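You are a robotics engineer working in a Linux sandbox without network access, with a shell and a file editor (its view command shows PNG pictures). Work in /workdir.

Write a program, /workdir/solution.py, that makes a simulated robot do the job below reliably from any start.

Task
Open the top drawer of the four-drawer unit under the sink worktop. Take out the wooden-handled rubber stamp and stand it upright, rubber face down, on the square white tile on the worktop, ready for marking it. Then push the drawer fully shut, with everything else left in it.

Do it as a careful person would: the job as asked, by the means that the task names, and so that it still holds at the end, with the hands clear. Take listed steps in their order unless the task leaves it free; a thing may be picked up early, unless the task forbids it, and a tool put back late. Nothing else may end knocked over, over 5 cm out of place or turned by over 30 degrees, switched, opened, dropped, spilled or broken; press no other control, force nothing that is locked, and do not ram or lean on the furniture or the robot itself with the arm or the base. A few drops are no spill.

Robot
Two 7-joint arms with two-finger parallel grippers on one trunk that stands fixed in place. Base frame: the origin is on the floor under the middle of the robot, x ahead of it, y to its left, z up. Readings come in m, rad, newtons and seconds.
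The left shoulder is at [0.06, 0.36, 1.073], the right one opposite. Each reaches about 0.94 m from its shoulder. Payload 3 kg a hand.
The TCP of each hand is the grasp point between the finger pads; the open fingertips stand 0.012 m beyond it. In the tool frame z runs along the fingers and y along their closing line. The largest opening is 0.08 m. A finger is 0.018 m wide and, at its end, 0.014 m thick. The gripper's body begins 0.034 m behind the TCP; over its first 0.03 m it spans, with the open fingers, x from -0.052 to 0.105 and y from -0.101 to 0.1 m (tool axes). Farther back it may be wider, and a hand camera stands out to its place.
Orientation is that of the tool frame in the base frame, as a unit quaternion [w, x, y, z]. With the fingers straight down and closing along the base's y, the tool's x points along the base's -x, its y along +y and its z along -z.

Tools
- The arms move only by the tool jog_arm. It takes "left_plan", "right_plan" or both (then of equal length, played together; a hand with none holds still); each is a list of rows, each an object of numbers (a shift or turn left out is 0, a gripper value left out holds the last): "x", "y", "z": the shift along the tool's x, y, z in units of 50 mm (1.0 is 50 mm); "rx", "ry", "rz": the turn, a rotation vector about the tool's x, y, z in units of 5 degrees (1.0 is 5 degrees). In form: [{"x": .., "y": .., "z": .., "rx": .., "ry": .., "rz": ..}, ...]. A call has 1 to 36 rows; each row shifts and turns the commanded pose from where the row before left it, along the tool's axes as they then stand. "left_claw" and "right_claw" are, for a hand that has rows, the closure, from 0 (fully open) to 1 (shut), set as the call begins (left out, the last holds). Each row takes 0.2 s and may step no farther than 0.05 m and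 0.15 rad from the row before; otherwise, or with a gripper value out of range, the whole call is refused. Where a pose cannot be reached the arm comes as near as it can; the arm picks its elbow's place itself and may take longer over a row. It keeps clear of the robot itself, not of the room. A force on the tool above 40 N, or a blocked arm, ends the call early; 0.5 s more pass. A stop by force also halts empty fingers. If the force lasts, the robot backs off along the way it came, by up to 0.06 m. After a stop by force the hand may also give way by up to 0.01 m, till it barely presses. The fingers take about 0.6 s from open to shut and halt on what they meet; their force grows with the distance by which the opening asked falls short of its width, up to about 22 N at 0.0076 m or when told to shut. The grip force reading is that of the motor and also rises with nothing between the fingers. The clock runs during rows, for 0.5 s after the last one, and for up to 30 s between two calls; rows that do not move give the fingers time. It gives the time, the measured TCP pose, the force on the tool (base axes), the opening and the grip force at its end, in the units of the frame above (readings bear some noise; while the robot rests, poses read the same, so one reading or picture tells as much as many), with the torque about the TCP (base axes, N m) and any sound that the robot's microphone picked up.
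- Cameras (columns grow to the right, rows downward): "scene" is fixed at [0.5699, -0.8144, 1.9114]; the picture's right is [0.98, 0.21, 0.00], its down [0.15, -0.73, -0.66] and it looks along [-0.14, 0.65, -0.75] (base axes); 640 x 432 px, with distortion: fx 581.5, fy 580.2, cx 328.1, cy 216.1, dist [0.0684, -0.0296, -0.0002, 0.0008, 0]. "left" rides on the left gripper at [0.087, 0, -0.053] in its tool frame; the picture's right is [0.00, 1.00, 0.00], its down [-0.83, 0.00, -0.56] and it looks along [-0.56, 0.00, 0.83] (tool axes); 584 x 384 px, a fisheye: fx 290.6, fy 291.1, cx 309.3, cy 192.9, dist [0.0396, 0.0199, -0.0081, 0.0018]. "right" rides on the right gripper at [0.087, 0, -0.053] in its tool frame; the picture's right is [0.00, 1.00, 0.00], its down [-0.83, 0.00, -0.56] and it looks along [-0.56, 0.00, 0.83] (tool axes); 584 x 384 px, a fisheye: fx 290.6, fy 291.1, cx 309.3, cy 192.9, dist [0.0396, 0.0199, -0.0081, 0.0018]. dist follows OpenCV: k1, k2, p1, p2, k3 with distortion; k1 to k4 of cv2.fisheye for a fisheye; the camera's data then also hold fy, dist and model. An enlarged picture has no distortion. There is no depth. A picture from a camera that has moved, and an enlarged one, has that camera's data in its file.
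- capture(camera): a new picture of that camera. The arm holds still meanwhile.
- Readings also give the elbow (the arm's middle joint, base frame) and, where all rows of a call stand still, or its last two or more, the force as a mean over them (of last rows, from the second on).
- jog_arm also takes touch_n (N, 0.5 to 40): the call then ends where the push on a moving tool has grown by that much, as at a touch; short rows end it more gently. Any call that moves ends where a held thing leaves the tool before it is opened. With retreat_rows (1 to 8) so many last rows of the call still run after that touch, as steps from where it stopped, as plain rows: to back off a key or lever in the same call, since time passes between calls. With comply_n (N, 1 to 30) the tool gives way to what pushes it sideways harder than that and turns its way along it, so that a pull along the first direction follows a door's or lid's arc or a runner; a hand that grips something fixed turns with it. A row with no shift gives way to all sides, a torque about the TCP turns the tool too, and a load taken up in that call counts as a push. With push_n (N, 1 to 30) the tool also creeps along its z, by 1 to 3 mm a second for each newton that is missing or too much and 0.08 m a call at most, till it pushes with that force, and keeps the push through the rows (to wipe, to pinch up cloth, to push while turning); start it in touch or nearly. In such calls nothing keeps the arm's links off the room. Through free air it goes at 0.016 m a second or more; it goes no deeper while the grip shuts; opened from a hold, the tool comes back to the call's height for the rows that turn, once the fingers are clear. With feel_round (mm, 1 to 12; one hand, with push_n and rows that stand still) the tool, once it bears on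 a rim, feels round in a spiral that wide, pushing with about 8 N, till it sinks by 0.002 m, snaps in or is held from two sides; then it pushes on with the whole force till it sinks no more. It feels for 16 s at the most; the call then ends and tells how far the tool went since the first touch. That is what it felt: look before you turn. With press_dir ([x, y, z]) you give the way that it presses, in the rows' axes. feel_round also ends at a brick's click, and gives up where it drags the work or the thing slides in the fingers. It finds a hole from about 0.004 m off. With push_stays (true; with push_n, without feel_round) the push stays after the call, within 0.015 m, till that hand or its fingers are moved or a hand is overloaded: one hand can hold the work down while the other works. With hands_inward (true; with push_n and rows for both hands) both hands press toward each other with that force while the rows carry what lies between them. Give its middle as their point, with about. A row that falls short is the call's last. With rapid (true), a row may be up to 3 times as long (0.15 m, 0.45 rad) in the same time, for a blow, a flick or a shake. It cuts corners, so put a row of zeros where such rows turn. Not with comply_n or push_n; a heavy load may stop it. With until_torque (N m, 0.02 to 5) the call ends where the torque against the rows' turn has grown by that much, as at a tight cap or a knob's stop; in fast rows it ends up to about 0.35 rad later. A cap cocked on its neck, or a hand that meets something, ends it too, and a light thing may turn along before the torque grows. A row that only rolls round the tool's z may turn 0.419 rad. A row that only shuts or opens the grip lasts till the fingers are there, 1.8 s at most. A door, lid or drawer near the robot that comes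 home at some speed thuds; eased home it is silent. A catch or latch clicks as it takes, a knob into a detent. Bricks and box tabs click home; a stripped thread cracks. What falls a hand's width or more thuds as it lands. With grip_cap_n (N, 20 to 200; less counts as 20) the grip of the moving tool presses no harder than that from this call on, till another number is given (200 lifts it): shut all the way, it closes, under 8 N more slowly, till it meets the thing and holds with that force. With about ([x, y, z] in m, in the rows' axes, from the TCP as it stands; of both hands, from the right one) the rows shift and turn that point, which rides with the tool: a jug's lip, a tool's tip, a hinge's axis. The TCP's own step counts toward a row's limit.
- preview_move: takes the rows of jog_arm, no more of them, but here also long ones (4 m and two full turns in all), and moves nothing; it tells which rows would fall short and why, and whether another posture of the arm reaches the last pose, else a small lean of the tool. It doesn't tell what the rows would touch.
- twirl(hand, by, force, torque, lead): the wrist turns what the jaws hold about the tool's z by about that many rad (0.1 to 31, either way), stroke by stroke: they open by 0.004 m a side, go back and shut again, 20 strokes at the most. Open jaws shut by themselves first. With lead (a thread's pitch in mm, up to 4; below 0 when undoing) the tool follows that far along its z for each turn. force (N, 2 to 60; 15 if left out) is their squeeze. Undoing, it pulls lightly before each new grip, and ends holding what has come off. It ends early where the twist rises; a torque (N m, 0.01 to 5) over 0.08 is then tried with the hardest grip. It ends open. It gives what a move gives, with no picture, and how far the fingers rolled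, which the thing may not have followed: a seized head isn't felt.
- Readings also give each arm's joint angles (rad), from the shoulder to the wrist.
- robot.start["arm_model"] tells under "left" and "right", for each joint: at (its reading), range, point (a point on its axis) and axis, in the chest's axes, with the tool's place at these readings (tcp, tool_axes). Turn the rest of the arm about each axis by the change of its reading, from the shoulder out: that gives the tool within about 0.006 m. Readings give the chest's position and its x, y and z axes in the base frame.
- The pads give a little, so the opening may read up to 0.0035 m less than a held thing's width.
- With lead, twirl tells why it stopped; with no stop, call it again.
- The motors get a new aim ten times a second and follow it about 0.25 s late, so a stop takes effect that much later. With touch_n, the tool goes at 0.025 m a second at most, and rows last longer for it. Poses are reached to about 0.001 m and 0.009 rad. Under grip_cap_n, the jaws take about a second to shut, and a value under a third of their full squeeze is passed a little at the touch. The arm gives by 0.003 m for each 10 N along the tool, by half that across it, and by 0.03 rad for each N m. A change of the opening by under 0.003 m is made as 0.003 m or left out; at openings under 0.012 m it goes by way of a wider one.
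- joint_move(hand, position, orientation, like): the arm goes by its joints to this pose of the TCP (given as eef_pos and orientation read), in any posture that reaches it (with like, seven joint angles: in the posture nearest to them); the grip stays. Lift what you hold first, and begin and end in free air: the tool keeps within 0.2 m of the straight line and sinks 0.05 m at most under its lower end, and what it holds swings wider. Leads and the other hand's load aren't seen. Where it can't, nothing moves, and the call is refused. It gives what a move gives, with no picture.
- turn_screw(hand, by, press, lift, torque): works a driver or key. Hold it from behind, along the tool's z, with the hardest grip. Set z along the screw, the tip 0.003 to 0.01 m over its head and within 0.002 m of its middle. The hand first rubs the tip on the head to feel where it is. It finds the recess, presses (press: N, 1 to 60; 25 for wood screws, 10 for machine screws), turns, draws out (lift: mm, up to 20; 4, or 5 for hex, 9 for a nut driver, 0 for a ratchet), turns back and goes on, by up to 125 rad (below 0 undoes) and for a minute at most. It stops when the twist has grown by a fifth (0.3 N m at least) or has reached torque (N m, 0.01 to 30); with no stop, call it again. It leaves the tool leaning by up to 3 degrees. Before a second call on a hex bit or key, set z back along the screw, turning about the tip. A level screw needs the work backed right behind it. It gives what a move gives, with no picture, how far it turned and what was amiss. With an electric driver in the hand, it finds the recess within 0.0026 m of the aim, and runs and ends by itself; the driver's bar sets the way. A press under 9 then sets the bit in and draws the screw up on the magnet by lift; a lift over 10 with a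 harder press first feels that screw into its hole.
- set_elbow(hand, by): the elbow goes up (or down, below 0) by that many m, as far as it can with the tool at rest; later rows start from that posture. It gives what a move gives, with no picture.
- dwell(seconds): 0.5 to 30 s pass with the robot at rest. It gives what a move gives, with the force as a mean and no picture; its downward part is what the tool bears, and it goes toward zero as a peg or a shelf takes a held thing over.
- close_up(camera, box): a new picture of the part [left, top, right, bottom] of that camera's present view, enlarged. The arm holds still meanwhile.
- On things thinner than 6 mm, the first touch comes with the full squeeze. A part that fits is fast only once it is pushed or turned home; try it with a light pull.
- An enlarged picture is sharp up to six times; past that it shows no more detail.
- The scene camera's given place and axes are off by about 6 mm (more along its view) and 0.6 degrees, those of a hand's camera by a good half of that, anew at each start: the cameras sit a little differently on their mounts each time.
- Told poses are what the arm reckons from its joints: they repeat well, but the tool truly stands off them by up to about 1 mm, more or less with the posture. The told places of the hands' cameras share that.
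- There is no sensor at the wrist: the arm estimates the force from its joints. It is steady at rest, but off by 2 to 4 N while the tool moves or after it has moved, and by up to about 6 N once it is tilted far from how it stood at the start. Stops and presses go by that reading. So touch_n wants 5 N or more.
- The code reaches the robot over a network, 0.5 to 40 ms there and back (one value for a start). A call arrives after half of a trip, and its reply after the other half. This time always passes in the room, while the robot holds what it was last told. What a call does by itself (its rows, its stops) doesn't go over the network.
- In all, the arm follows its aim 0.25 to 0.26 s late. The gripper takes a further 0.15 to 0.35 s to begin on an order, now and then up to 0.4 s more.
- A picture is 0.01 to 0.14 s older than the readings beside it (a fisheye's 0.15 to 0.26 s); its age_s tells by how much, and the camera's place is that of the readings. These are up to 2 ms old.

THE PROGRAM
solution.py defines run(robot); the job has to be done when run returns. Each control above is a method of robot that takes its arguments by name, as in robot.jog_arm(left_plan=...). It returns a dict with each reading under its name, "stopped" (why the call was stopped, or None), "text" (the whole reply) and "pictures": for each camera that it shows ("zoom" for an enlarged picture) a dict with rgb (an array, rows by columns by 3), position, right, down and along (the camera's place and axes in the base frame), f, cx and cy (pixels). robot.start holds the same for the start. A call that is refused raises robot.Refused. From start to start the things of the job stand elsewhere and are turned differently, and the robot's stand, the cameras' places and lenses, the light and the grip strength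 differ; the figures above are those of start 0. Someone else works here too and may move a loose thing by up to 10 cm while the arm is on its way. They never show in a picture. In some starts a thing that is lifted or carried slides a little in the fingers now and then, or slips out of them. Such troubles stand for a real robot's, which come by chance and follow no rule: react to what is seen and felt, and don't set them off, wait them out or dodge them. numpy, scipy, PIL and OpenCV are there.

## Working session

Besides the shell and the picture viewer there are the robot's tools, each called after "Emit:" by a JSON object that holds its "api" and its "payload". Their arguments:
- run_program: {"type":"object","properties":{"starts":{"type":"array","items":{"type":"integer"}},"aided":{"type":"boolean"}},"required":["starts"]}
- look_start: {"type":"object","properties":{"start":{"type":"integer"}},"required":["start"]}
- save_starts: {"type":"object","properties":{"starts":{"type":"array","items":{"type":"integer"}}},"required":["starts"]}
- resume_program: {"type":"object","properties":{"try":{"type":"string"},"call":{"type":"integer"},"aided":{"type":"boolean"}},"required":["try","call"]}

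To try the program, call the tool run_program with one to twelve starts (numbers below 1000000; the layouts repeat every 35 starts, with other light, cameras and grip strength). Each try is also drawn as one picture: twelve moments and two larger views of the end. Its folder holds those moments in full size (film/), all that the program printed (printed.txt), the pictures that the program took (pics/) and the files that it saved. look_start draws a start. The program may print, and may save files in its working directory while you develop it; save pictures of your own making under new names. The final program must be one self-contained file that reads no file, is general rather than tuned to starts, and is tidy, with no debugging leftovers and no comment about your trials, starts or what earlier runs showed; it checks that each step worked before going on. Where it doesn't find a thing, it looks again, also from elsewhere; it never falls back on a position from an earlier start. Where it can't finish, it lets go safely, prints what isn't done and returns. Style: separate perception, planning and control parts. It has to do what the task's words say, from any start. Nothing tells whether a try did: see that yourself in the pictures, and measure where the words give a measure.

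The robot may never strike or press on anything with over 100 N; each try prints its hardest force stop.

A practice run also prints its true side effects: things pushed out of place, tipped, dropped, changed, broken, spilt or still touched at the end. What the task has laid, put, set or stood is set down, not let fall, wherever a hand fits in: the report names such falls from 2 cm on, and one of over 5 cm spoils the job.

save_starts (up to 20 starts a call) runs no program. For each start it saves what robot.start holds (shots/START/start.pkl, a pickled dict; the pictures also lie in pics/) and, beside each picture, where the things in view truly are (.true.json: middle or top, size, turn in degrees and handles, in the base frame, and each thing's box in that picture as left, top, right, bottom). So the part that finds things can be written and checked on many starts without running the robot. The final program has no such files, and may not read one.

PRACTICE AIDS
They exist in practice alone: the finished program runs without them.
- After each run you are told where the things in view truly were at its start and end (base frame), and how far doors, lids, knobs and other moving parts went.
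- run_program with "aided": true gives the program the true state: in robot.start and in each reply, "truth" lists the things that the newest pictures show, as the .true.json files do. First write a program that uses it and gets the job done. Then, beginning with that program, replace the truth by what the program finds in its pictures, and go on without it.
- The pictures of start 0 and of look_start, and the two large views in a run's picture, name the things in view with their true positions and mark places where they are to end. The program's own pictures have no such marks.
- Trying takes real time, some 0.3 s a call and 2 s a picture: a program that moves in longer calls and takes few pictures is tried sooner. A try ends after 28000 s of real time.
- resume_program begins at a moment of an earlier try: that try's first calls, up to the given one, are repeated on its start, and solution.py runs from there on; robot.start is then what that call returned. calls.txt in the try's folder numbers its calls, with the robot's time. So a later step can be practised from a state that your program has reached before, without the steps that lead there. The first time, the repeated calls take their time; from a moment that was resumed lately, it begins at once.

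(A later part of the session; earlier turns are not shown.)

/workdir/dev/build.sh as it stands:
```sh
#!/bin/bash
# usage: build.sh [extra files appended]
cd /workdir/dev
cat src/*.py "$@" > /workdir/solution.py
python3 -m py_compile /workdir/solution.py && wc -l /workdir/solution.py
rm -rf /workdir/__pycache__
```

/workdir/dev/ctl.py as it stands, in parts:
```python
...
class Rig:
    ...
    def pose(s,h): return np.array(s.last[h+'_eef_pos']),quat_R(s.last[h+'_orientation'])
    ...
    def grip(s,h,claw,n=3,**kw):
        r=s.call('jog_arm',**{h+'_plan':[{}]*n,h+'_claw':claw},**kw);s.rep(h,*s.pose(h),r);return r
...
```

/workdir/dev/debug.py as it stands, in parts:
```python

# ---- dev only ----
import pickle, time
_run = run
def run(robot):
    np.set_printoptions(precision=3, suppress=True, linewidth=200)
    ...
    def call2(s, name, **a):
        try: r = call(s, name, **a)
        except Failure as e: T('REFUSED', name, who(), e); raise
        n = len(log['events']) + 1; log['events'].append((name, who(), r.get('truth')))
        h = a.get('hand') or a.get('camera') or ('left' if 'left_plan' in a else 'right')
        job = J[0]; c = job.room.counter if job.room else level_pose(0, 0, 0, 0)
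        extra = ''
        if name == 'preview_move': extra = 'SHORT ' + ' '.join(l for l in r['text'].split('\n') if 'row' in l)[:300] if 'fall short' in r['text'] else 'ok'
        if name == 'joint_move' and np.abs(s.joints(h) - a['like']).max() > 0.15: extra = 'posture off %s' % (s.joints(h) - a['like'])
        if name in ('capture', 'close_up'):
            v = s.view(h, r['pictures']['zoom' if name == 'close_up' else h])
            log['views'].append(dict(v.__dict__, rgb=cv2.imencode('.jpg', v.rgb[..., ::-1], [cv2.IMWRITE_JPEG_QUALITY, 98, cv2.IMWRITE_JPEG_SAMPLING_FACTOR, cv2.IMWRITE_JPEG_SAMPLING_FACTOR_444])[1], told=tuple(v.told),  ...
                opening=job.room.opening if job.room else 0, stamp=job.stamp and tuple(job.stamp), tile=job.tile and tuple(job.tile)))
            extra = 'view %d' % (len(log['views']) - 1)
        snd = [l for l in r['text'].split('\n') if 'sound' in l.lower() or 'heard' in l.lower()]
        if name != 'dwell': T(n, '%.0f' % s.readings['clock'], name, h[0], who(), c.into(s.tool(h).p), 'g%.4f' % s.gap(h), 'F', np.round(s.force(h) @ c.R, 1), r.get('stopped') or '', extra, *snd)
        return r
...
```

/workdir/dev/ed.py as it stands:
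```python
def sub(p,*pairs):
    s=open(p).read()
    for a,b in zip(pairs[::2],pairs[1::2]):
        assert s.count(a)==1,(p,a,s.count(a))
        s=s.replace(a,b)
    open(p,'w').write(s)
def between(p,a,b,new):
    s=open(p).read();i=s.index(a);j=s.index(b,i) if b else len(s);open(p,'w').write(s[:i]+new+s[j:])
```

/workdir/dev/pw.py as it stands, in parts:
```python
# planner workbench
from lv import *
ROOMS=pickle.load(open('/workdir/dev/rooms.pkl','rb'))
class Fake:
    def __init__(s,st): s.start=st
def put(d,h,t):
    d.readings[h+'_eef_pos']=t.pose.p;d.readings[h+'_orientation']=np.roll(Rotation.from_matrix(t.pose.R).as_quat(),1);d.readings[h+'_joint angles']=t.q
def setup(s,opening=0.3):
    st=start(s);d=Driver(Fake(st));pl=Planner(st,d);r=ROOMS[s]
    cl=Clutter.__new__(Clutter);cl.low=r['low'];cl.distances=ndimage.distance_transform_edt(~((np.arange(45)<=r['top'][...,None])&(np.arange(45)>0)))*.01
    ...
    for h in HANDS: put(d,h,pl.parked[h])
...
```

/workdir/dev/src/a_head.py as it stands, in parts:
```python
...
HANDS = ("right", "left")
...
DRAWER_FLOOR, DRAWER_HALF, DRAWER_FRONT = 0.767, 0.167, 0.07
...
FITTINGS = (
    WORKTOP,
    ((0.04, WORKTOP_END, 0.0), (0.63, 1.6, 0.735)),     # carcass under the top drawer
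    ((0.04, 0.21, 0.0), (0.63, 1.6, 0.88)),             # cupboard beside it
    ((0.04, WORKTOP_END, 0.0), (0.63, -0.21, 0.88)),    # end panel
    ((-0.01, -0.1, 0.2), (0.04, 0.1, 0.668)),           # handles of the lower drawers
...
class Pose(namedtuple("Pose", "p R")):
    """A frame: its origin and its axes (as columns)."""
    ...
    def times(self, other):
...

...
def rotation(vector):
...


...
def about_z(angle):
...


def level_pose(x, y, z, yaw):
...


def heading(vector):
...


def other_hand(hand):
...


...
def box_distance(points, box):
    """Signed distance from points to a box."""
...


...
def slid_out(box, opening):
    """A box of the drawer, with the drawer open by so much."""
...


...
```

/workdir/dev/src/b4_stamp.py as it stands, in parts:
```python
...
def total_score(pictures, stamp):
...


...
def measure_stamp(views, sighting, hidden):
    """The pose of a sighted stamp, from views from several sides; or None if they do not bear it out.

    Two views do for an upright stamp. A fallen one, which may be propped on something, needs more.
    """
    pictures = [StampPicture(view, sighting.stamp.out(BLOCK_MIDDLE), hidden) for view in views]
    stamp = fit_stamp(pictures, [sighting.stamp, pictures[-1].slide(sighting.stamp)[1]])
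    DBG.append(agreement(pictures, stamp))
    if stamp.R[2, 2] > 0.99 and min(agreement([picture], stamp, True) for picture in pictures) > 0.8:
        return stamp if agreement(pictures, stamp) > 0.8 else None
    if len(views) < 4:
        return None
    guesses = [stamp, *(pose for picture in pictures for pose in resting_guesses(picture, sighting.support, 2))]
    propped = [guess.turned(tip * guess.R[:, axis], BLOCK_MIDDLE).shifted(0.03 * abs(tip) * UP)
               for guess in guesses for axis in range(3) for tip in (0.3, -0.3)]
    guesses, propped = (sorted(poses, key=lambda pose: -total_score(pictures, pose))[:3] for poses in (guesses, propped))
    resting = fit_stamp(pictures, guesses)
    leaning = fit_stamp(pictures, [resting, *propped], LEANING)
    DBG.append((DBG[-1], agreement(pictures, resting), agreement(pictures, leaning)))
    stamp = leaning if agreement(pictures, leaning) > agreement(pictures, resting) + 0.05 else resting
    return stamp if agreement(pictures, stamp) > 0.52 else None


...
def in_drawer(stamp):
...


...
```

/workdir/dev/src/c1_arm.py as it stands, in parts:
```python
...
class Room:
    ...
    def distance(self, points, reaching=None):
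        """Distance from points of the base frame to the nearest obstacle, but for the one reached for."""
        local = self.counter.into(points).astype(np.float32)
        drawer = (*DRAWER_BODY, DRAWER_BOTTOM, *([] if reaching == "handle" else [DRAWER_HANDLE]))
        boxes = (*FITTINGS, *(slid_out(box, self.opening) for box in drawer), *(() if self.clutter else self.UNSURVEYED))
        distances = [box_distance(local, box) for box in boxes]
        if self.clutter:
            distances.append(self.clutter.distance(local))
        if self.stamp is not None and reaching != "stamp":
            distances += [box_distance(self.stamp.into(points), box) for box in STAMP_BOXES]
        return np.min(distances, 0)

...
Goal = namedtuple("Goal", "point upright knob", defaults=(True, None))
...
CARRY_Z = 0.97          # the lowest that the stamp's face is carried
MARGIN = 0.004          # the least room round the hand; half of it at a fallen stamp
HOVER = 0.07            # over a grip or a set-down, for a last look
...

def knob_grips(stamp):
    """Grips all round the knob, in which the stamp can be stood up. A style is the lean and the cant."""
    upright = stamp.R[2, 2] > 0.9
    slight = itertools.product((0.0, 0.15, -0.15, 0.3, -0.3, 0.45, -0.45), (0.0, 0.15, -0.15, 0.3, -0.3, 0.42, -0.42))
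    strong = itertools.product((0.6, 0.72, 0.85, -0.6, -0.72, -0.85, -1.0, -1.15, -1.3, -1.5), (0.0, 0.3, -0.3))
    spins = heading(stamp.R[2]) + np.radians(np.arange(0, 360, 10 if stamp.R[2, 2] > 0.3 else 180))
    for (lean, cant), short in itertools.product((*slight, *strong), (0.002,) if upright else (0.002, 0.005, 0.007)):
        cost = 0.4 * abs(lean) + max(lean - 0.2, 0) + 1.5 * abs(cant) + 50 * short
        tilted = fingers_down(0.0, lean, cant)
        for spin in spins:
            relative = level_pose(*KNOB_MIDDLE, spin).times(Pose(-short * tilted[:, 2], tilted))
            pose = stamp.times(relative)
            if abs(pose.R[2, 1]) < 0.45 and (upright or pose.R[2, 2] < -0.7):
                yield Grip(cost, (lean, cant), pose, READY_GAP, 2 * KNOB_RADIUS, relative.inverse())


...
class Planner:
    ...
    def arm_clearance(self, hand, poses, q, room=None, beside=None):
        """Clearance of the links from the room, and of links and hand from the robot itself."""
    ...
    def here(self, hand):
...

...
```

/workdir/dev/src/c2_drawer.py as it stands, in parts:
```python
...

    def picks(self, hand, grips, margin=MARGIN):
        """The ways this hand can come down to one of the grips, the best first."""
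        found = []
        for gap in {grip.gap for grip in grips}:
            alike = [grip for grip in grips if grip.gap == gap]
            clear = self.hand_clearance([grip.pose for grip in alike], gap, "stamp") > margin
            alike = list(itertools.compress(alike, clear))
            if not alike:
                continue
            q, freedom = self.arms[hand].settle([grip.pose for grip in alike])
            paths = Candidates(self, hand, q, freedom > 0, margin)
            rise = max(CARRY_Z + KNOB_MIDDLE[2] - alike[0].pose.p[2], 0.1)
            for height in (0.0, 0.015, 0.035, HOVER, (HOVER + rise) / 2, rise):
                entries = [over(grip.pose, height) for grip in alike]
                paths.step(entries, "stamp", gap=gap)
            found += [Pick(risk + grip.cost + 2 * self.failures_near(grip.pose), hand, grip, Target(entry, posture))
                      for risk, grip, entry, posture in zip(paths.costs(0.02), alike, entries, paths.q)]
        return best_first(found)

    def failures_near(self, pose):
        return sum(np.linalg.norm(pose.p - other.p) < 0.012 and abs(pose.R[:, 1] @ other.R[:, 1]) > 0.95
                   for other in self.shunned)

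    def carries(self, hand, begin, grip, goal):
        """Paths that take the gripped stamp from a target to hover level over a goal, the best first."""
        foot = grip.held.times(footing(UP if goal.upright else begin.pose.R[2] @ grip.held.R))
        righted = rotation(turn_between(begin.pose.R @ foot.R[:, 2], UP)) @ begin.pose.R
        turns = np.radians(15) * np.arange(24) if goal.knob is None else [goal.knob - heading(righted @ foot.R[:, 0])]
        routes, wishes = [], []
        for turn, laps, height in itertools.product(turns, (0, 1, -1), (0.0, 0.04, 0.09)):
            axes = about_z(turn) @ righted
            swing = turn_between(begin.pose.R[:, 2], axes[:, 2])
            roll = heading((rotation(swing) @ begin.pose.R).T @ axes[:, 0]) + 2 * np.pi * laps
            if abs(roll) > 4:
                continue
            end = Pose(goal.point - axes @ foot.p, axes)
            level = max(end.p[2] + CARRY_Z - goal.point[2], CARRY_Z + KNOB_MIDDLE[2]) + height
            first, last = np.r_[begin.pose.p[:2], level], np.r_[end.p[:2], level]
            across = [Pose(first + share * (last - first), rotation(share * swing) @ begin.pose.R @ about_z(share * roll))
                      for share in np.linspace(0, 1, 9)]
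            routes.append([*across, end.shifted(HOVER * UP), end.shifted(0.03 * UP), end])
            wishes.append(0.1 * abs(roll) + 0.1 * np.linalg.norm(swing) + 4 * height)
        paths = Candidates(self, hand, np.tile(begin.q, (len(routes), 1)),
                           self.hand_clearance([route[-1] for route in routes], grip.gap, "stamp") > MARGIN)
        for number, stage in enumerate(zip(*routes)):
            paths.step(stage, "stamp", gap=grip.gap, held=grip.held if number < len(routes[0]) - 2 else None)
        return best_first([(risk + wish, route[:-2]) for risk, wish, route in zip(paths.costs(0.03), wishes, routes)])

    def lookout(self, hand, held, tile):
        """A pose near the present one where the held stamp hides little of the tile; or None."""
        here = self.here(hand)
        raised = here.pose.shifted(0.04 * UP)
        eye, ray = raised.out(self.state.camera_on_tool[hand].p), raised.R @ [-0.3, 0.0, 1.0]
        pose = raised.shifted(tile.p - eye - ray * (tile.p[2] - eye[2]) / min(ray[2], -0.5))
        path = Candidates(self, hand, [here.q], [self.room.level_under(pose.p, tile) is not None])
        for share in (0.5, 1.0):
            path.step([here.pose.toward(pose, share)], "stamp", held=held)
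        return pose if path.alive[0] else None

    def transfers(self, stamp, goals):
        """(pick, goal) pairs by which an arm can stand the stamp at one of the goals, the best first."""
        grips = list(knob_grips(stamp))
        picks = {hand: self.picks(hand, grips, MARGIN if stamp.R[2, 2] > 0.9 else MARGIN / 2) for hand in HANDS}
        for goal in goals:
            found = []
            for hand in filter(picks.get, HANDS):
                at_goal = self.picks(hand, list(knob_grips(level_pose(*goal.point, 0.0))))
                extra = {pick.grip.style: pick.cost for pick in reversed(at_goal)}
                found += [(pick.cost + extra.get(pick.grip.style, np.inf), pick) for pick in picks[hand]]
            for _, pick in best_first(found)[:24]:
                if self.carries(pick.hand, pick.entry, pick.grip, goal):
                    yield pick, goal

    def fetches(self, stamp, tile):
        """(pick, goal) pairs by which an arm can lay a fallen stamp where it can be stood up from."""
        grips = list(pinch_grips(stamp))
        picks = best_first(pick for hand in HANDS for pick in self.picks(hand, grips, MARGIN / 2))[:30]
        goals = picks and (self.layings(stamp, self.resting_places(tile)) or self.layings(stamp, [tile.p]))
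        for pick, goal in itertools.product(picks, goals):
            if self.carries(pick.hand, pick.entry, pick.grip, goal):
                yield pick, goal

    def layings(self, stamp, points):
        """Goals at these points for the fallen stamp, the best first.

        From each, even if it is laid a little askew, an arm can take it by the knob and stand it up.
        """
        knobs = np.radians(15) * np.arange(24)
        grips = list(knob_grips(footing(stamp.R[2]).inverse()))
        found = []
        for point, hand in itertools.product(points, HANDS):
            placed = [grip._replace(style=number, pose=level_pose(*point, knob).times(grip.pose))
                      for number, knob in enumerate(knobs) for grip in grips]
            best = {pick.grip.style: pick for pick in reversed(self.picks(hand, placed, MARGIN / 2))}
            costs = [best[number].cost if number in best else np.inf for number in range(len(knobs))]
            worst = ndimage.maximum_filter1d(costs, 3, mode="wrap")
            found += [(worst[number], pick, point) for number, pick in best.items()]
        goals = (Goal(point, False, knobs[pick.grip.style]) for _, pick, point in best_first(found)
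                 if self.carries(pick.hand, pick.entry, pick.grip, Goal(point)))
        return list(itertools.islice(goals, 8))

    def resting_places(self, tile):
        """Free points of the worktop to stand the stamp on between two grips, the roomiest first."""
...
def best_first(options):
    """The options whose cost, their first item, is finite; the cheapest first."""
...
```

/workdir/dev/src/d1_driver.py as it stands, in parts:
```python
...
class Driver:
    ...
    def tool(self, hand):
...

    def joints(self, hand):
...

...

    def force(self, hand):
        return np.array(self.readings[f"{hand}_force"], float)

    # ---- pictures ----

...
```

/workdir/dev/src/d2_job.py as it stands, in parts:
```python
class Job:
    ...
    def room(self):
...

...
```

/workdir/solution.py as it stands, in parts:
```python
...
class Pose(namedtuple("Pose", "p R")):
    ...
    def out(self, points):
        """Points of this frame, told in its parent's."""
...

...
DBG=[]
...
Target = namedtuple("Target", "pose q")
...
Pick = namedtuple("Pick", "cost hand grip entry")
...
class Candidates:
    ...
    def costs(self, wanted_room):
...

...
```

```bash
cd /workdir/dev && cat > /tmp/e.py <<'EOF'
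from ed import *
sub('src/c1_arm.py','''def knob_grips(stamp):
    """Grips all round the knob, in which the stamp can be stood up. A style is the lean and the cant."""
''','''def knob_grips(stamp, ahead=(1.0, 0.0, 0.0)):
    """Grips all round the knob, in which the stamp can be stood up. A style is the lean and the cant.

    Some of those on an upright stamp face straight ahead, to fit along a wall.
    """
''','''    spins = heading(stamp.R[2]) + np.radians(np.arange(0, 360, 10 if stamp.R[2, 2] > 0.3 else 180))
    for (lean, cant), short in itertools.product((*slight, *strong), (0.002,) if upright else (0.002, 0.005, 0.007)):
        cost = 0.4 * abs(lean) + max(lean - 0.2, 0) + 1.5 * abs(cant) + 50 * short
''','''    first = heading(ahead @ stamp.R if upright else stamp.R[2])
    spins = first + np.radians(np.arange(0, 360, 10 if stamp.R[2, 2] > 0.3 else 180))
    shorts = (0.002,) if upright and not in_drawer(stamp) else (0.002, 0.007)      # the TCP, of the knob's middle
    for (lean, cant), short in itertools.product((*slight, *strong), shorts):
        cost = 0.4 * abs(lean) + max(lean - 0.2, 0) + 1.5 * abs(cant) + 100 * short
''','''MARGIN = 0.004          # the least room round the hand; half of it at a fallen stamp''','''MARGIN = 0.004          # the least room round the hand; half of it at the stamp''')
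sub('src/c2_drawer.py','''    def picks(self, hand, grips, margin=MARGIN):''','''    def picks(self, hand, grips):''',
'''gap, "stamp") > margin''','''gap, "stamp") > MARGIN / 2''','''freedom > 0, margin)''','''freedom > 0, MARGIN / 2)''',
'''        grips = list(knob_grips(stamp))
        picks = {hand: self.picks(hand, grips, MARGIN if stamp.R[2, 2] > 0.9 else MARGIN / 2) for hand in HANDS}''',
'''        grips = list(knob_grips(stamp, self.room.counter.R[:, 0]))
        picks = {hand: self.picks(hand, grips) for hand in HANDS}''',
'''self.picks(hand, grips, MARGIN / 2))[:30]''','''self.picks(hand, grips))[:30]''','''self.picks(hand, placed, MARGIN / 2)''','''self.picks(hand, placed)''')
EOF
PYTHONPATH=. python3 /tmp/e.py; ./build.sh debug.py; cat > t58.py <<'EOF'
from pw import *
# upright stamp anywhere in the front of the drawer, tile moved by up to 10 cm: is there a plan?
for s in map(int,sys.argv[1:]):
    rng=np.random.default_rng(s)
    d,pl,tile=setup(s);c=pl.room.counter;op=pl.room.opening
    for X,Y in ((.086,rng.uniform(0,.11)),(rng.uniform(.11,.2),.145),(rng.uniform(.18,.23),rng.uniform(-.05,.14))):
        st=c.times(level_pose(X-op,Y,DRAWER_FLOOR,rng.uniform(0,6)));pl.room.stamp=st;t=time.time()
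        goals=[Goal(p) for p in (tile.p,*pl.resting_places(tile))]
        r=next(pl.transfers(st,goals),None);o='NONE'
        if r:
            o='%s %s %.2f'%(r[0].hand[0],r[0].grip.style,r[0].cost)
            if r[1] is not goals[0]:
                st=pl.room.stamp=level_pose(*r[1].point,0);r=next(pl.transfers(st,goals[:1]),None);o+=' via '+('%s %s %.2f'%(r[0].hand[0],r[0].grip.style,r[0].cost) if r else 'NONE')
        print(s,'op%.2f X%.3f Y%.2f'%(op,X,Y),o,'%.0fs'%(time.time()-t),end=' | ',flush=True)
    print()
EOF
(OMP_NUM_THREADS=1 python3 t58.py 14 34 16 6 18 1 >/tmp/a.txt & OMP_NUM_THREADS=1 python3 t58.py 9 12 32 0 3 8 >/tmp/b.txt; wait; cat /tmp/a.txt /tmp/b.txt)
```

```text
1926 /workdir/solution.py
14 op0.30 X0.086 Y0.09 l (-0.45, 0.0) 1.89 6s | 14 op0.30 X0.142 Y0.14 l (0.0, -0.3) 1.61 7s | 14 op0.30 X0.215 Y0.11 l (0.0, 0.3) 0.68 9s | 
34 op0.30 X0.086 Y0.00 l (-0.72, 0.0) 2.11 5s | 34 op0.30 X0.188 Y0.14 l (-0.72, 0.0) 1.22 6s | 34 op0.30 X0.192 Y0.07 l (-0.85, 0.0) 1.13 11s | 
16 op0.30 X0.086 Y0.06 r (-0.72, 0.3) 2.64 4s | 16 op0.30 X0.149 Y0.14 r (0.72, 0.3) 3.17 5s | 16 op0.30 X0.185 Y0.02 r (-0.85, 0.0) 1.20 11s | 
6 op0.30 X0.086 Y0.06 l (-0.6, 0.0) 2.04 4s | 6 op0.30 X0.141 Y0.14 l (-0.45, -0.42) 1.65 4s | 6 op0.30 X0.198 Y0.02 l (-0.6, 0.0) 0.44 12s | 
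18 op0.30 X0.086 Y0.04 r (-0.72, 0.0) 2.11 4s | 18 op0.30 X0.175 Y0.14 r (-1.15, 0.0) 2.18 6s | 18 op0.30 X0.194 Y-0.03 r (-0.72, 0.0) 0.91 11s | 
1 op0.30 X0.086 Y0.06 l (-0.72, 0.0) 2.11 4s | 1 op0.30 X0.196 Y0.14 l (-0.6, 0.3) 1.60 5s | 1 op0.30 X0.187 Y0.13 l (-0.72, 0.0) 0.91 7s | 
9 op0.30 X0.086 Y0.10 r (-0.3, 0.15) 1.91 6s | 9 op0.30 X0.136 Y0.14 r (0.45, 0.3) 2.73 6s | 9 op0.30 X0.210 Y0.10 r (-0.45, 0.0) 0.90 9s | 
12 op0.30 X0.086 Y0.03 l (0.15, 0.0) 1.44 7s | 12 op0.30 X0.195 Y0.14 l (-0.3, 0.15) 1.11 7s | 12 op0.30 X0.189 Y-0.02 l (0.15, 0.0) 0.26 14s | 
32 op0.30 X0.086 Y0.02 r (-0.45, 0.0) 1.89 6s | 32 op0.30 X0.162 Y0.14 l (-0.45, -0.15) 1.61 6s | 32 op0.30 X0.199 Y0.01 r (-0.45, 0.0) 0.38 13s | 
0 op0.30 X0.086 Y0.07 r (0.15, 0.0) 1.44 10s | 0 op0.30 X0.134 Y0.14 r (0.0, 0.15) 1.61 10s | 0 op0.30 X0.182 Y-0.05 l (0.0, 0.0) 0.20 17s | 
3 op0.30 X0.086 Y0.01 r (-0.15, 0.0) 2.15 9s | 3 op0.30 X0.131 Y0.14 r (0.0, 0.15) 1.72 8s | 3 op0.30 X0.220 Y0.06 r (0.0, 0.0) 0.36 11s | 
8 op0.30 X0.086 Y0.04 r (-0.72, 0.0) 2.11 5s | 8 op0.30 X0.199 Y0.14 r (-0.72, 0.3) 1.67 5s | 8 op0.30 X0.196 Y0.10 r (-0.72, 0.3) 1.20 11s | 
```

```bash
cd /workdir/dev && rm -rf src_v2dbg && cp -r src src_v2dbg && cat > /tmp/e.py <<'EOF'
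from ed import *
import re,glob
between('src/c2_drawer.py',"    def transfers(self, stamp, goals):","    def fetches",'''    def transfers(self, stamp, goals):
        """(pick, goal) pairs by which an arm can stand the stamp at one of the goals, the best first.

        The first goal is wished, but not at the price of a needlessly tight grip in the drawer.
        """
        grips = list(knob_grips(stamp, self.room.counter.R[:, 0]))
        picks = best_first(pick for hand in HANDS for pick in self.picks(hand, grips))
        put_off = []
        for goal in goals:
            grips = list(knob_grips(level_pose(*goal.point, 0.0)))
            at_goal = {(hand, pick.grip.style): pick.cost
                       for hand in {pick.hand for pick in picks} for pick in reversed(self.picks(hand, grips))}
            ranked = best_first((pick.cost + at_goal.get((pick.hand, pick.grip.style), np.inf), pick) for pick in picks)
            for _, pick in ranked[:24]:
                if in_drawer(stamp) and pick.cost > picks[0].cost + 1.2:
                    put_off.append((pick, goal))
                elif self.can_carry(pick, goal):
                    yield pick, goal
        yield from (pair for pair in put_off if self.can_carry(*pair))

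''')
sub('src/c2_drawer.py','''        for pick, goal in itertools.product(picks, goals):
            if self.carries(pick.hand, pick.entry, pick.grip, goal):
                yield pick, goal
''','''        yield from (pair for pair in itertools.product(picks, goals) if self.can_carry(*pair))
''','''if self.carries(pick.hand, pick.entry, pick.grip, Goal(point)))''','''if self.can_carry(pick, Goal(point)))''',
'''    def lookout(self''','''    def can_carry(self, pick, goal):
        return bool(self.carries(pick.hand, pick.entry, pick.grip, goal))

    def lookout(self''','''            found += [Pick(risk + grip.cost + 2 * self.failures_near(grip.pose), hand, grip, Target(entry, posture))
                      for risk, grip, entry, posture in zip(paths.costs(0.02), alike, entries, paths.q)]''',
'''            found += [Pick(risk + grip.cost + self.misgivings(grip.pose), hand, grip, Target(entry, posture))
                      for risk, grip, entry, posture in zip(paths.costs(0.02), alike, entries, paths.q)]''',
'''    def failures_near(self, pose):
        return sum(np.linalg.norm(pose.p - other.p) < 0.012 and abs(pose.R[:, 1] @ other.R[:, 1]) > 0.95
                   for other in self.shunned)
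''','''    def misgivings(self, pose):
        """The cost of a grip being like those that failed, or low enough to touch the drawer's other things."""
        failures = sum(np.linalg.norm(pose.p - other.p) < 0.012 and abs(pose.R[:, 1] @ other.R[:, 1]) > 0.95
                       for other in self.shunned)
        return 2 * failures + 40 * max(DRAWER_FLOOR + 0.035 - pose.out(self.body)[:, 2].min(), 0)
''')
for p in glob.glob('src/*.py'):
    s=open(p).read();s=re.sub(r'^ *DBG\.append.*\n','',s,flags=re.M).replace('DBG=[]\n','\n');open(p,'w').write(s)
sub('debug.py','import pickle, time\n','import pickle, time\nDBG = []\n')
EOF
PYTHONPATH=. python3 /tmp/e.py; ./build.sh debug.py; grep -c DBG src/*.py | tr '\n' ' '; (OMP_NUM_THREADS=1 python3 t58.py 34 16 >/tmp/a.txt & OMP_NUM_THREADS=1 python3 t58.py 9 18 >/tmp/b.txt; wait; cat /tmp/a.txt /tmp/b.txt)
cat > lint.py <<'EOF'
import ast,re,collections
src=open('/workdir/solution.py').read().split('# ---- dev only')[0];t=ast.parse(src)
words=collections.Counter(re.findall(r'\w+',re.sub(r'""".*?"""|#[^\n]*','',src,flags=re.S)))
names=set()
for n in ast.walk(t):
    if isinstance(n,(ast.FunctionDef,ast.ClassDef)): names.add(n.name)
    if isinstance(n,ast.Name) and isinstance(n.ctx,ast.Store): names.add(n.id)
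    if isinstance(n,ast.Attribute) and isinstance(n.ctx,ast.Store): names.add(n.attr)
print('once:',[n for n in names if words[n]<2])
for f in ast.walk(t):
    if isinstance(f,ast.FunctionDef):
        st={n.id for n in ast.walk(f) if isinstance(n,ast.Name) and isinstance(n.ctx,ast.Store)}|{a.arg for a in f.args.args}
        ld={n.id for n in ast.walk(f) if isinstance(n,ast.Name) and isinstance(n.ctx,ast.Load)}
        u=st-ld-{'_','self'}
        if u: print('unused in',f.name,u)
L=src.split('\n')
print('long:',[(i+1,len(l)) for i,l in enumerate(L) if len(l)>120])
for i,l in enumerate(L):
    if re.match(r'(def|class) ',l) and not (L[i-1]==''==L[i-2] and L[i-3]!=''): print('blank lines',i+1,l)
    if l!=l.rstrip(): print('trailing',i+1)
EOF
python3 lint.py
```

```text
1929 /workdir/solution.py
src/a_head.py:0 src/b1_view.py:0 src/b2_counter.py:0 src/b3_things.py:0 src/b4_stamp.py:0 src/c1_arm.py:0 src/c2_drawer.py:0 src/d1_driver.py:0 src/d2_job.py:0 34 op0.30 X0.086 Y0.00 l (-0.72, 0.0) 2.11 5s | 34 op0.30 X0.188 Y0.14 l (-0.72, 0.0) 1.22 6s | 34 op0.30 X0.192 Y0.07 l (-0.85, 0.0) 1.13 11s | 
16 op0.30 X0.086 Y0.06 r (-0.72, 0.3) 2.64 4s | 16 op0.30 X0.149 Y0.14 r (0.0, 0.15) 1.48 via r (-0.85, 0.0) 0.54 20s | 16 op0.30 X0.185 Y0.02 r (-0.85, 0.0) 1.20 12s | 
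9 op0.30 X0.086 Y0.10 r (-0.3, 0.15) 1.91 7s | 9 op0.30 X0.136 Y0.14 l (0.0, -0.3) 1.61 via r (-0.72, 0.0) 0.49 20s | 9 op0.30 X0.210 Y0.10 r (-0.45, 0.0) 0.90 9s | 
18 op0.30 X0.086 Y0.04 r (-0.72, 0.0) 2.11 4s | 18 op0.30 X0.175 Y0.14 r (0.0, 0.0) 0.52 via r (-0.72, 0.0) 0.49 21s | 18 op0.30 X0.194 Y-0.03 r (-0.72, 0.0) 0.91 11s | 
once: ['force', 'run']
long: [(730, 121), (869, 121), (1230, 122)]
blank lines 90 class Pose(namedtuple("Pose", "p R")):
blank lines 220 class Grid:
blank lines 767 class Arm:
blank lines 1323 class Driver:
```

```bash
cd /workdir/dev && grep -h "posture off" /workdir/runs/024_*/trace.txt | cut -c1-200; cat > /tmp/e.py <<'EOF'
from ed import *
sub('src/d1_driver.py','''    def force(self, hand):
        return np.array(self.readings[f"{hand}_force"], float)

''','')
sub('debug.py',"np.round(s.force(h) @ c.R, 1)","np.round(np.array(s.readings[h + '_force']) @ c.R, 1)",
"        snd = [l for l in r['text'].split('\\n') if 'sound' in l.lower() or","""        if name in ('jog_arm', 'joint_move') and job.room:
            ac = job.planner.arm_clearance(h, [s.tool(h)], s.joints(h)[None], beside=job.planner.here(other_hand(h)))[0]
            if ac < 0.025: extra += ' ARM %.0f q %s' % (1000 * ac, s.joints(h))
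        snd = [l for l in r['text'].split('\\n') if 'sound' in l.lower() or 'leant' in l or""")
sub('src/b4_stamp.py','''    guesses, propped = (sorted(poses, key=lambda pose: -total_score(pictures, pose))[:3] for poses in (guesses, propped))
''','''    guesses, propped = (sorted(poses, key=lambda pose: -total_score(pictures, pose))[:3]
                        for poses in (guesses, propped))
''')
sub('src/c1_arm.py','''        boxes = (*FITTINGS, *(slid_out(box, self.opening) for box in drawer), *(() if self.clutter else self.UNSURVEYED))
        distances = [box_distance(local, box) for box in boxes]
        if self.clutter:
            distances.append(self.clutter.distance(local))
''','''        distances = [box_distance(local, box) for box in (*FITTINGS, *(slid_out(box, self.opening) for box in drawer))]
        if self.clutter:
            distances.append(self.clutter.distance(local))
        else:
            distances += [box_distance(local, box) for box in self.UNSURVEYED]
''')
sub('src/c2_drawer.py','''            across = [Pose(first + share * (last - first), rotation(share * swing) @ begin.pose.R @ about_z(share * roll))
''','''            across = [Pose(first + share * (last - first),
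                           rotation(share * swing) @ begin.pose.R @ about_z(share * roll))
''')
EOF
PYTHONPATH=. python3 /tmp/e.py; ./build.sh debug.py; python3 lint.py | head -3
```

```text
24 32 joint_move l survey/aim/go/travel [ 0.033 -0.059  1.196] g0.0801 F [0.8 0.3 0.5]  posture off [-0.162  0.001  0.169 -0.001 -0.011 -0.002  0.006]
24 32 joint_move l survey/aim/go/travel [ 0.033 -0.058  1.195] g0.0801 F [-0.2  1.6 -0.2]  posture off [-0.166  0.004  0.173 -0.001 -0.011  0.001  0.007]
97 172 joint_move l shut_drawer/slide_drawer/go/travel [-0.325  0.     0.943] g0.0378 F [ 1.4 -1.5  0.4]  posture off [-0.171  0.     0.172  0.001 -0.013  0.01   0.006]
101 190 joint_move r shut_drawer/slide_drawer/go/travel [-0.333 -0.     0.933] g0.0376 F [ 3.1 -0.3  1. ]  posture off [-0.161  0.001  0.163  0.001 -0.008  0.011 -0.003]
1932 /workdir/solution.py
once: ['run']
long: []
blank lines 90 class Pose(namedtuple("Pose", "p R")):
```

Emit:
{"api": "run_program", "payload": {"starts": [49,35,37,38,39,40,42,43,45,46,48,50]}}

```text
start 49: the program ran to its end; ended at 236 s after 132 calls; force stops 0; side effects: none; picture: runs/025_start49/film.png
truly, at the start (base frame, m): top worktop drawer middle [0.826, -0.036, 0.788], slid to 0.0 (shut 0.0, open 0.475); blank tile middle [0.841, 0.067, 0.913], turned 95.0 degrees; sponge middle [0.698, 0.12, 0.926]
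truly, at the end (base frame, m): top worktop drawer middle [0.826, -0.036, 0.788], slid to 0.0 (shut 0.0, open 0.475); rubber stamp middle [0.837, 0.064, 0.954], turned 114.0 degrees; blank tile middle [0.841, 0.067, 0.913], turned 95.0 degrees
truly, parts that move: top worktop drawer slides from 0 (shut) to 475 (open) mm: 0 at the start, 0 to 299.5 on the way, 0 at the end; water spray trigger turns from 0 (shut) to 20 (open) degrees: -0 at the start, -0 to -0 on the way, -0 at the end; second worktop drawer slides from 0 (shut) to 475 (open) mm: 0 at the start, 0 to 0 on the way, 0 at the end; third worktop drawer slides from 0 (shut) to 475 (open) mm: 0 at the start, 0 to 0 on the way, 0 at the end; tap spout turns from 0 (shut) to 60 (open) degrees: 0 at the start, 0 to 0 on the way, 0 at the end
The stamp stands on the tile and the drawer is shut.

start 35: the program ran to its end; ended at 231 s after 127 calls; force stops 0; side effects: none; picture: runs/025_start35/film.png
truly, at the start (base frame, m): top worktop drawer middle [0.751, 0.276, 0.788], slid to 0.0 (shut 0.0, open 0.475); blank tile middle [0.697, 0.067, 0.913], turned -123.0 degrees; sponge middle [0.55, 0.296, 0.926]; storage jar lid middle [0.918, 0.211, 1.004], turned -45.0 degrees; storage jar middle [0.918, 0.211, 0.96], turned -45.0 degrees; water spray middle [0.833, 0.522, 1.022], turned 45.0 degrees
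truly, at the end (base frame, m): top worktop drawer middle [0.751, 0.276, 0.788], slid to 0.0 (shut 0.0, open 0.475); rubber stamp middle [0.692, 0.07, 0.954], turned 76.0 degrees; blank tile middle [0.697, 0.067, 0.913], turned -123.0 degrees; tap spout middle [0.544, 0.799, 1.182], turned to 0.0 degrees (shut 0.0, open 60.0)
truly, parts that move: top worktop drawer slides from 0 (shut) to 475 (open) mm: 0 at the start, 0 to 298.2 on the way, 0 at the end; water spray trigger turns from 0 (shut) to 20 (open) degrees: -0 at the start, -0 to -0 on the way, -0 at the end; tap spout turns from 0 (shut) to 60 (open) degrees: 0 at the start, 0 to 0 on the way, 0 at the end; second worktop drawer slides from 0 (shut) to 475 (open) mm: 0 at the start, 0 to 0 on the way, 0 at the end; third worktop drawer slides from 0 (shut) to 475 (open) mm: 0 at the start, 0 to 0 on the way, 0 at the end
The stamp stands on the tile and the drawer is shut.

start 37: the program ran to its end; ended at 227 s after 126 calls; force stops 0; side effects: none; picture: runs/025_start37/film.png
truly, at the start (base frame, m): top worktop drawer middle [0.826, 0.063, 0.788], slid to 0.0 (shut 0.0, open 0.475); blank tile middle [0.751, -0.099, 0.913], turned 97.0 degrees; sponge middle [0.698, 0.22, 0.926]; storage jar lid middle [0.898, -0.1, 1.004], turned -90.0 degrees; storage jar middle [0.898, -0.1, 0.96], turned -90.0 degrees
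truly, at the end (base frame, m): top worktop drawer middle [0.826, 0.063, 0.788], slid to 0.0001 (shut 0.0, open 0.475); rubber stamp middle [0.749, -0.1, 0.954], turned -174.0 degrees; blank tile middle [0.751, -0.099, 0.913], turned 97.0 degrees
truly, parts that move: top worktop drawer slides from 0 (shut) to 475 (open) mm: 0 at the start, 0 to 298.4 on the way, 0.1 at the end; water spray trigger turns from 0 (shut) to 20 (open) degrees: -0 at the start, -0 to -0 on the way, -0 at the end; second worktop drawer slides from 0 (shut) to 475 (open) mm: 0 at the start, 0 to 0 on the way, 0 at the end; third worktop drawer slides from 0 (shut) to 475 (open) mm: 0 at the start, 0 to 0 on the way, 0 at the end
The stamp stands on the tile and the drawer is shut.

start 38: the program ran to its end; ended at 204 s after 122 calls; force stops 0; side effects: none; picture: runs/025_start38/film.png
truly, at the start (base frame, m): top worktop drawer middle [0.826, -0.286, 0.788], slid to 0.0 (shut 0.0, open 0.475); blank tile middle [0.624, -0.308, 0.913], turned -85.0 degrees; sponge middle [0.698, -0.13, 0.926]
truly, at the end (base frame, m): top worktop drawer middle [0.826, -0.286, 0.788], slid to 0.0005 (shut 0.0, open 0.475); rubber stamp middle [0.621, -0.307, 0.954], turned 121.0 degrees; blank tile middle [0.624, -0.308, 0.913], turned -85.0 degrees
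truly, parts that move: top worktop drawer slides from 0 (shut) to 475 (open) mm: 0 at the start, 0 to 241.1 on the way, 0.5 at the end; water spray trigger turns from 0 (shut) to 20 (open) degrees: -0 at the start, -0 to -0 on the way, -0 at the end; tap spout turns from 0 (shut) to 60 (open) degrees: 0 at the start, 0 to 0 on the way, 0 at the end; second worktop drawer slides from 0 (shut) to 475 (open) mm: 0 at the start, 0 to 0 on the way, 0 at the end; third worktop drawer slides from 0 (shut) to 475 (open) mm: 0 at the start, 0 to 0 on the way, 0 at the end
The stamp stands on the tile and the drawer is shut.

start 39: the program ran to its end; ended at 225 s after 127 calls; force stops 0; side effects: none; picture: runs/025_start39/film.png
truly, at the start (base frame, m): top worktop drawer middle [0.876, 0.014, 0.788], slid to 0.0 (shut 0.0, open 0.475); blank tile middle [0.823, -0.145, 0.913], turned -64.0 degrees; sponge middle [0.748, 0.17, 0.926]
truly, at the end (base frame, m): top worktop drawer middle [0.876, 0.014, 0.788], slid to 0.0002 (shut 0.0, open 0.475); rubber stamp middle [0.82, -0.144, 0.954], turned 102.0 degrees; blank tile middle [0.823, -0.145, 0.913], turned -64.0 degrees
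truly, parts that move: top worktop drawer slides from 0 (shut) to 475 (open) mm: 0 at the start, 0 to 299.1 on the way, 0.2 at the end; water spray trigger turns from 0 (shut) to 20 (open) degrees: -0 at the start, -0 to -0 on the way, -0 at the end; second worktop drawer slides from 0 (shut) to 475 (open) mm: 0 at the start, 0 to 0 on the way, 0 at the end; third worktop drawer slides from 0 (shut) to 475 (open) mm: 0 at the start, 0 to 0 on the way, 0 at the end
The stamp stands on the tile and the drawer is shut.

start 40: the program ran to its end; ended at 250 s after 142 calls; force stops 0; side effects: none; picture: runs/025_start40/film.png
truly, at the start (base frame, m): top worktop drawer middle [0.771, -0.256, 0.788], slid to 0.0 (shut 0.0, open 0.475); blank tile middle [0.799, -0.252, 0.913], turned -175.0 degrees; storage jar lid middle [0.706, -0.423, 1.004], turned -135.0 degrees; storage jar middle [0.706, -0.423, 0.96], turned -135.0 degrees; sponge middle [0.791, -0.055, 0.926]; water spray trigger middle [0.995, -0.316, 1.09], turned to -0.0 degrees (shut 0.0, open 20.0); kitchen roll middle [0.861, -0.55, 1.025], turned 135.0 degrees; water spray middle [1.017, -0.338, 1.022], turned -45.0 degrees
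truly, at the end (base frame, m): top worktop drawer middle [0.771, -0.256, 0.788], slid to 0.0 (shut 0.0, open 0.475); rubber stamp middle [0.801, -0.249, 0.954], turned -47.0 degrees; blank tile middle [0.799, -0.252, 0.913], turned -175.0 degrees
truly, parts that move: top worktop drawer slides from 0 (shut) to 475 (open) mm: 0 at the start, 0 to 296.6 on the way, 0 at the end; water spray trigger turns from 0 (shut) to 20 (open) degrees: -0 at the start, -0 to -0 on the way, -0 at the end; second worktop drawer slides from 0 (shut) to 475 (open) mm: 0 at the start, 0 to 0 on the way, 0 at the end; third worktop drawer slides from 0 (shut) to 475 (open) mm: 0 at the start, 0 to 0 on the way, 0 at the end
The stamp stands on the tile and the drawer is shut.

start 42: the program ran to its end; ended at 229 s after 126 calls; force stops 0; side effects: none; picture: runs/025_start42/film.png
truly, at the start (base frame, m): top worktop drawer middle [0.776, -0.086, 0.788], slid to 0.0 (shut 0.0, open 0.475); blank tile middle [0.756, -0.098, 0.913], turned 43.0 degrees; sponge middle [0.648, 0.07, 0.926]; water spray trigger middle [0.977, 0.03, 1.09], turned to -0.0 degrees (shut 0.0, open 20.0); storage jar lid middle [0.848, -0.25, 1.004], turned -90.0 degrees
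truly, at the end (base frame, m): top worktop drawer middle [0.776, -0.086, 0.788], slid to 0.0 (shut 0.0, open 0.475); rubber stamp middle [0.754, -0.098, 0.954], turned -136.0 degrees; blank tile middle [0.756, -0.098, 0.913], turned 43.0 degrees
truly, parts that move: top worktop drawer slides from 0 (shut) to 475 (open) mm: 0 at the start, 0 to 300 on the way, 0 at the end; water spray trigger turns from 0 (shut) to 20 (open) degrees: -0 at the start, -0 to -0 on the way, -0 at the end; tap spout turns from 0 (shut) to 60 (open) degrees: 0 at the start, 0 to 0 on the way, 0 at the end; second worktop drawer slides from 0 (shut) to 475 (open) mm: 0 at the start, 0 to 0 on the way, 0 at the end; third worktop drawer slides from 0 (shut) to 475 (open) mm: 0 at the start, 0 to 0 on the way, 0 at the end
The stamp stands on the tile and the drawer is shut.

start 43: the program ran to its end; ended at 225 s after 128 calls; force stops 0; side effects: none; picture: runs/025_start43/film.png
truly, at the start (base frame, m): top worktop drawer middle [0.826, -0.037, 0.788], slid to 0.0 (shut 0.0, open 0.475); blank tile middle [0.892, -0.035, 0.913], turned 122.0 degrees; sponge middle [0.698, 0.12, 0.926]; storage jar lid middle [0.898, -0.2, 1.004], turned -90.0 degrees; storage jar middle [0.898, -0.2, 0.96], turned -90.0 degrees
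truly, at the end (base frame, m): top worktop drawer middle [0.826, -0.037, 0.788], slid to 0.0 (shut 0.0, open 0.475); rubber stamp middle [0.892, -0.027, 0.954], turned -74.0 degrees; blank tile middle [0.892, -0.035, 0.913], turned 122.0 degrees
truly, parts that move: top worktop drawer slides from 0 (shut) to 475 (open) mm: 0 at the start, 0 to 301.3 on the way, 0 at the end; water spray trigger turns from 0 (shut) to 20 (open) degrees: -0 at the start, -0 to -0 on the way, -0 at the end; second worktop drawer slides from 0 (shut) to 475 (open) mm: 0 at the start, 0 to 0 on the way, 0 at the end; third worktop drawer slides from 0 (shut) to 475 (open) mm: 0 at the start, 0 to 0 on the way, 0 at the end
The stamp stands on the tile and the drawer is shut.

start 45: the program ran to its end; ended at 232 s after 128 calls; force stops 0; side effects: none; picture: runs/025_start45/film.png
truly, at the start (base frame, m): top worktop drawer middle [0.776, 0.013, 0.788], slid to 0.0 (shut 0.0, open 0.475); blank tile middle [0.631, -0.116, 0.913], turned 68.0 degrees; sponge middle [0.648, 0.17, 0.926]; water spray trigger middle [0.977, 0.13, 1.09], turned to -0.0 degrees (shut 0.0, open 20.0); storage jar lid middle [0.848, -0.15, 1.004], turned -90.0 degrees; storage jar middle [0.848, -0.15, 0.96], turned -90.0 degrees; water spray middle [1.008, 0.13, 1.022], turned 0.0 degrees; tap spout middle [1.0, 0.53, 1.182], turned to 0.0 degrees (shut 0.0, open 60.0)
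truly, at the end (base frame, m): top worktop drawer middle [0.776, 0.013, 0.788], slid to 0.0 (shut 0.0, open 0.475); rubber stamp middle [0.63, -0.116, 0.954], turned 114.0 degrees; blank tile middle [0.631, -0.116, 0.913], turned 68.0 degrees
truly, parts that move: top worktop drawer slides from 0 (shut) to 475 (open) mm: 0 at the start, 0 to 298 on the way, 0 at the end; water spray trigger turns from 0 (shut) to 20 (open) degrees: -0 at the start, -0 to -0 on the way, -0 at the end; tap spout turns from 0 (shut) to 60 (open) degrees: 0 at the start, 0 to 0 on the way, 0 at the end; second worktop drawer slides from 0 (shut) to 475 (open) mm: 0 at the start, 0 to 0 on the way, 0 at the end; third worktop drawer slides from 0 (shut) to 475 (open) mm: 0 at the start, 0 to 0 on the way, 0 at the end
The stamp stands on the tile and the drawer is shut.

start 46: the program ran to its end; ended at 228 s after 126 calls; force stops 0; side effects: none; picture: runs/025_start46/film.png
truly, at the start (base frame, m): top worktop drawer middle [0.876, 0.013, 0.788], slid to 0.0 (shut 0.0, open 0.475); blank tile middle [0.727, -0.075, 0.913], turned 114.0 degrees; sponge middle [0.748, 0.17, 0.926]; storage jar lid middle [0.948, -0.15, 1.004], turned -90.0 degrees; storage jar middle [0.948, -0.15, 0.96], turned -90.0 degrees
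truly, at the end (base frame, m): top worktop drawer middle [0.876, 0.013, 0.788], slid to 0.0003 (shut 0.0, open 0.475); rubber stamp middle [0.726, -0.076, 0.954], turned 133.0 degrees; blank tile middle [0.727, -0.075, 0.913], turned 114.0 degrees
truly, parts that move: top worktop drawer slides from 0 (shut) to 475 (open) mm: 0 at the start, 0 to 300 on the way, 0.3 at the end; water spray trigger turns from 0 (shut) to 20 (open) degrees: -0 at the start, -0 to -0 on the way, -0 at the end; second worktop drawer slides from 0 (shut) to 475 (open) mm: 0 at the start, 0 to 0 on the way, 0 at the end; third worktop drawer slides from 0 (shut) to 475 (open) mm: 0 at the start, 0 to 0 on the way, 0 at the end
The stamp stands on the tile and the drawer is shut.

start 48: the program ran to its end; ended at 708 s after 370 calls; force stops 0; side effects: none; picture: runs/025_start48/film.png
truly, at the start (base frame, m): top worktop drawer middle [0.826, -0.037, 0.788], slid to 0.0 (shut 0.0, open 0.475); blank tile middle [0.869, -0.056, 0.913], turned -37.0 degrees; sponge middle [0.698, 0.12, 0.926]; storage jar lid middle [0.898, -0.2, 1.004], turned -90.0 degrees; storage jar middle [0.898, -0.2, 0.96], turned -90.0 degrees
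truly, at the end (base frame, m): top worktop drawer middle [0.826, -0.037, 0.788], slid to 0.0 (shut 0.0, open 0.475); rubber stamp middle [0.867, -0.059, 0.954], turned 69.0 degrees; blank tile middle [0.869, -0.056, 0.913], turned -37.0 degrees
truly, parts that move: top worktop drawer slides from 0 (shut) to 475 (open) mm: 0 at the start, 0 to 300.2 on the way, 0 at the end; water spray trigger turns from 0 (shut) to 20 (open) degrees: -0 at the start, -0 to -0 on the way, -0 at the end; second worktop drawer slides from 0 (shut) to 475 (open) mm: 0 at the start, 0 to 0 on the way, 0 at the end; third worktop drawer slides from 0 (shut) to 475 (open) mm: 0 at the start, 0 to 0 on the way, 0 at the end
Setback: the stamp is not in the fingers.
Setback: the stamp is not in the fingers.
Setback: the right hand was stopped: stopped in row 8 (right hand): the held thing left the tool; the commanded pose is now the measured one.
Setback: the stamp is not seen where it was.
The stamp stands on the tile and the drawer is shut.

start 50: the program ran to its end; ended at 229 s after 125 calls; force stops 0; side effects: none; picture: runs/025_start50/film.png
truly, at the start (base frame, m): top worktop drawer middle [0.822, 0.276, 0.788], slid to 0.0 (shut 0.0, open 0.475); blank tile middle [0.766, 0.209, 0.913], turned -130.0 degrees; sponge middle [0.621, 0.296, 0.926]
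truly, at the end (base frame, m): top worktop drawer middle [0.822, 0.276, 0.788], slid to 0.0 (shut 0.0, open 0.475); rubber stamp middle [0.766, 0.211, 0.954], turned 19.0 degrees; blank tile middle [0.766, 0.209, 0.913], turned -130.0 degrees; tap spout middle [0.615, 0.799, 1.182], turned to 0.0 degrees (shut 0.0, open 60.0)
truly, parts that move: top worktop drawer slides from 0 (shut) to 475 (open) mm: 0 at the start, 0 to 299 on the way, 0 at the end; water spray trigger turns from 0 (shut) to 20 (open) degrees: -0 at the start, -0 to -0 on the way, -0 at the end; tap spout turns from 0 (shut) to 60 (open) degrees: 0 at the start, 0 to 0 on the way, 0 at the end; second worktop drawer slides from 0 (shut) to 475 (open) mm: 0 at the start, 0 to 0 on the way, 0 at the end; third worktop drawer slides from 0 (shut) to 475 (open) mm: 0 at the start, 0 to 0 on the way, 0 at the end
The stamp stands on the tile and the drawer is shut.
```

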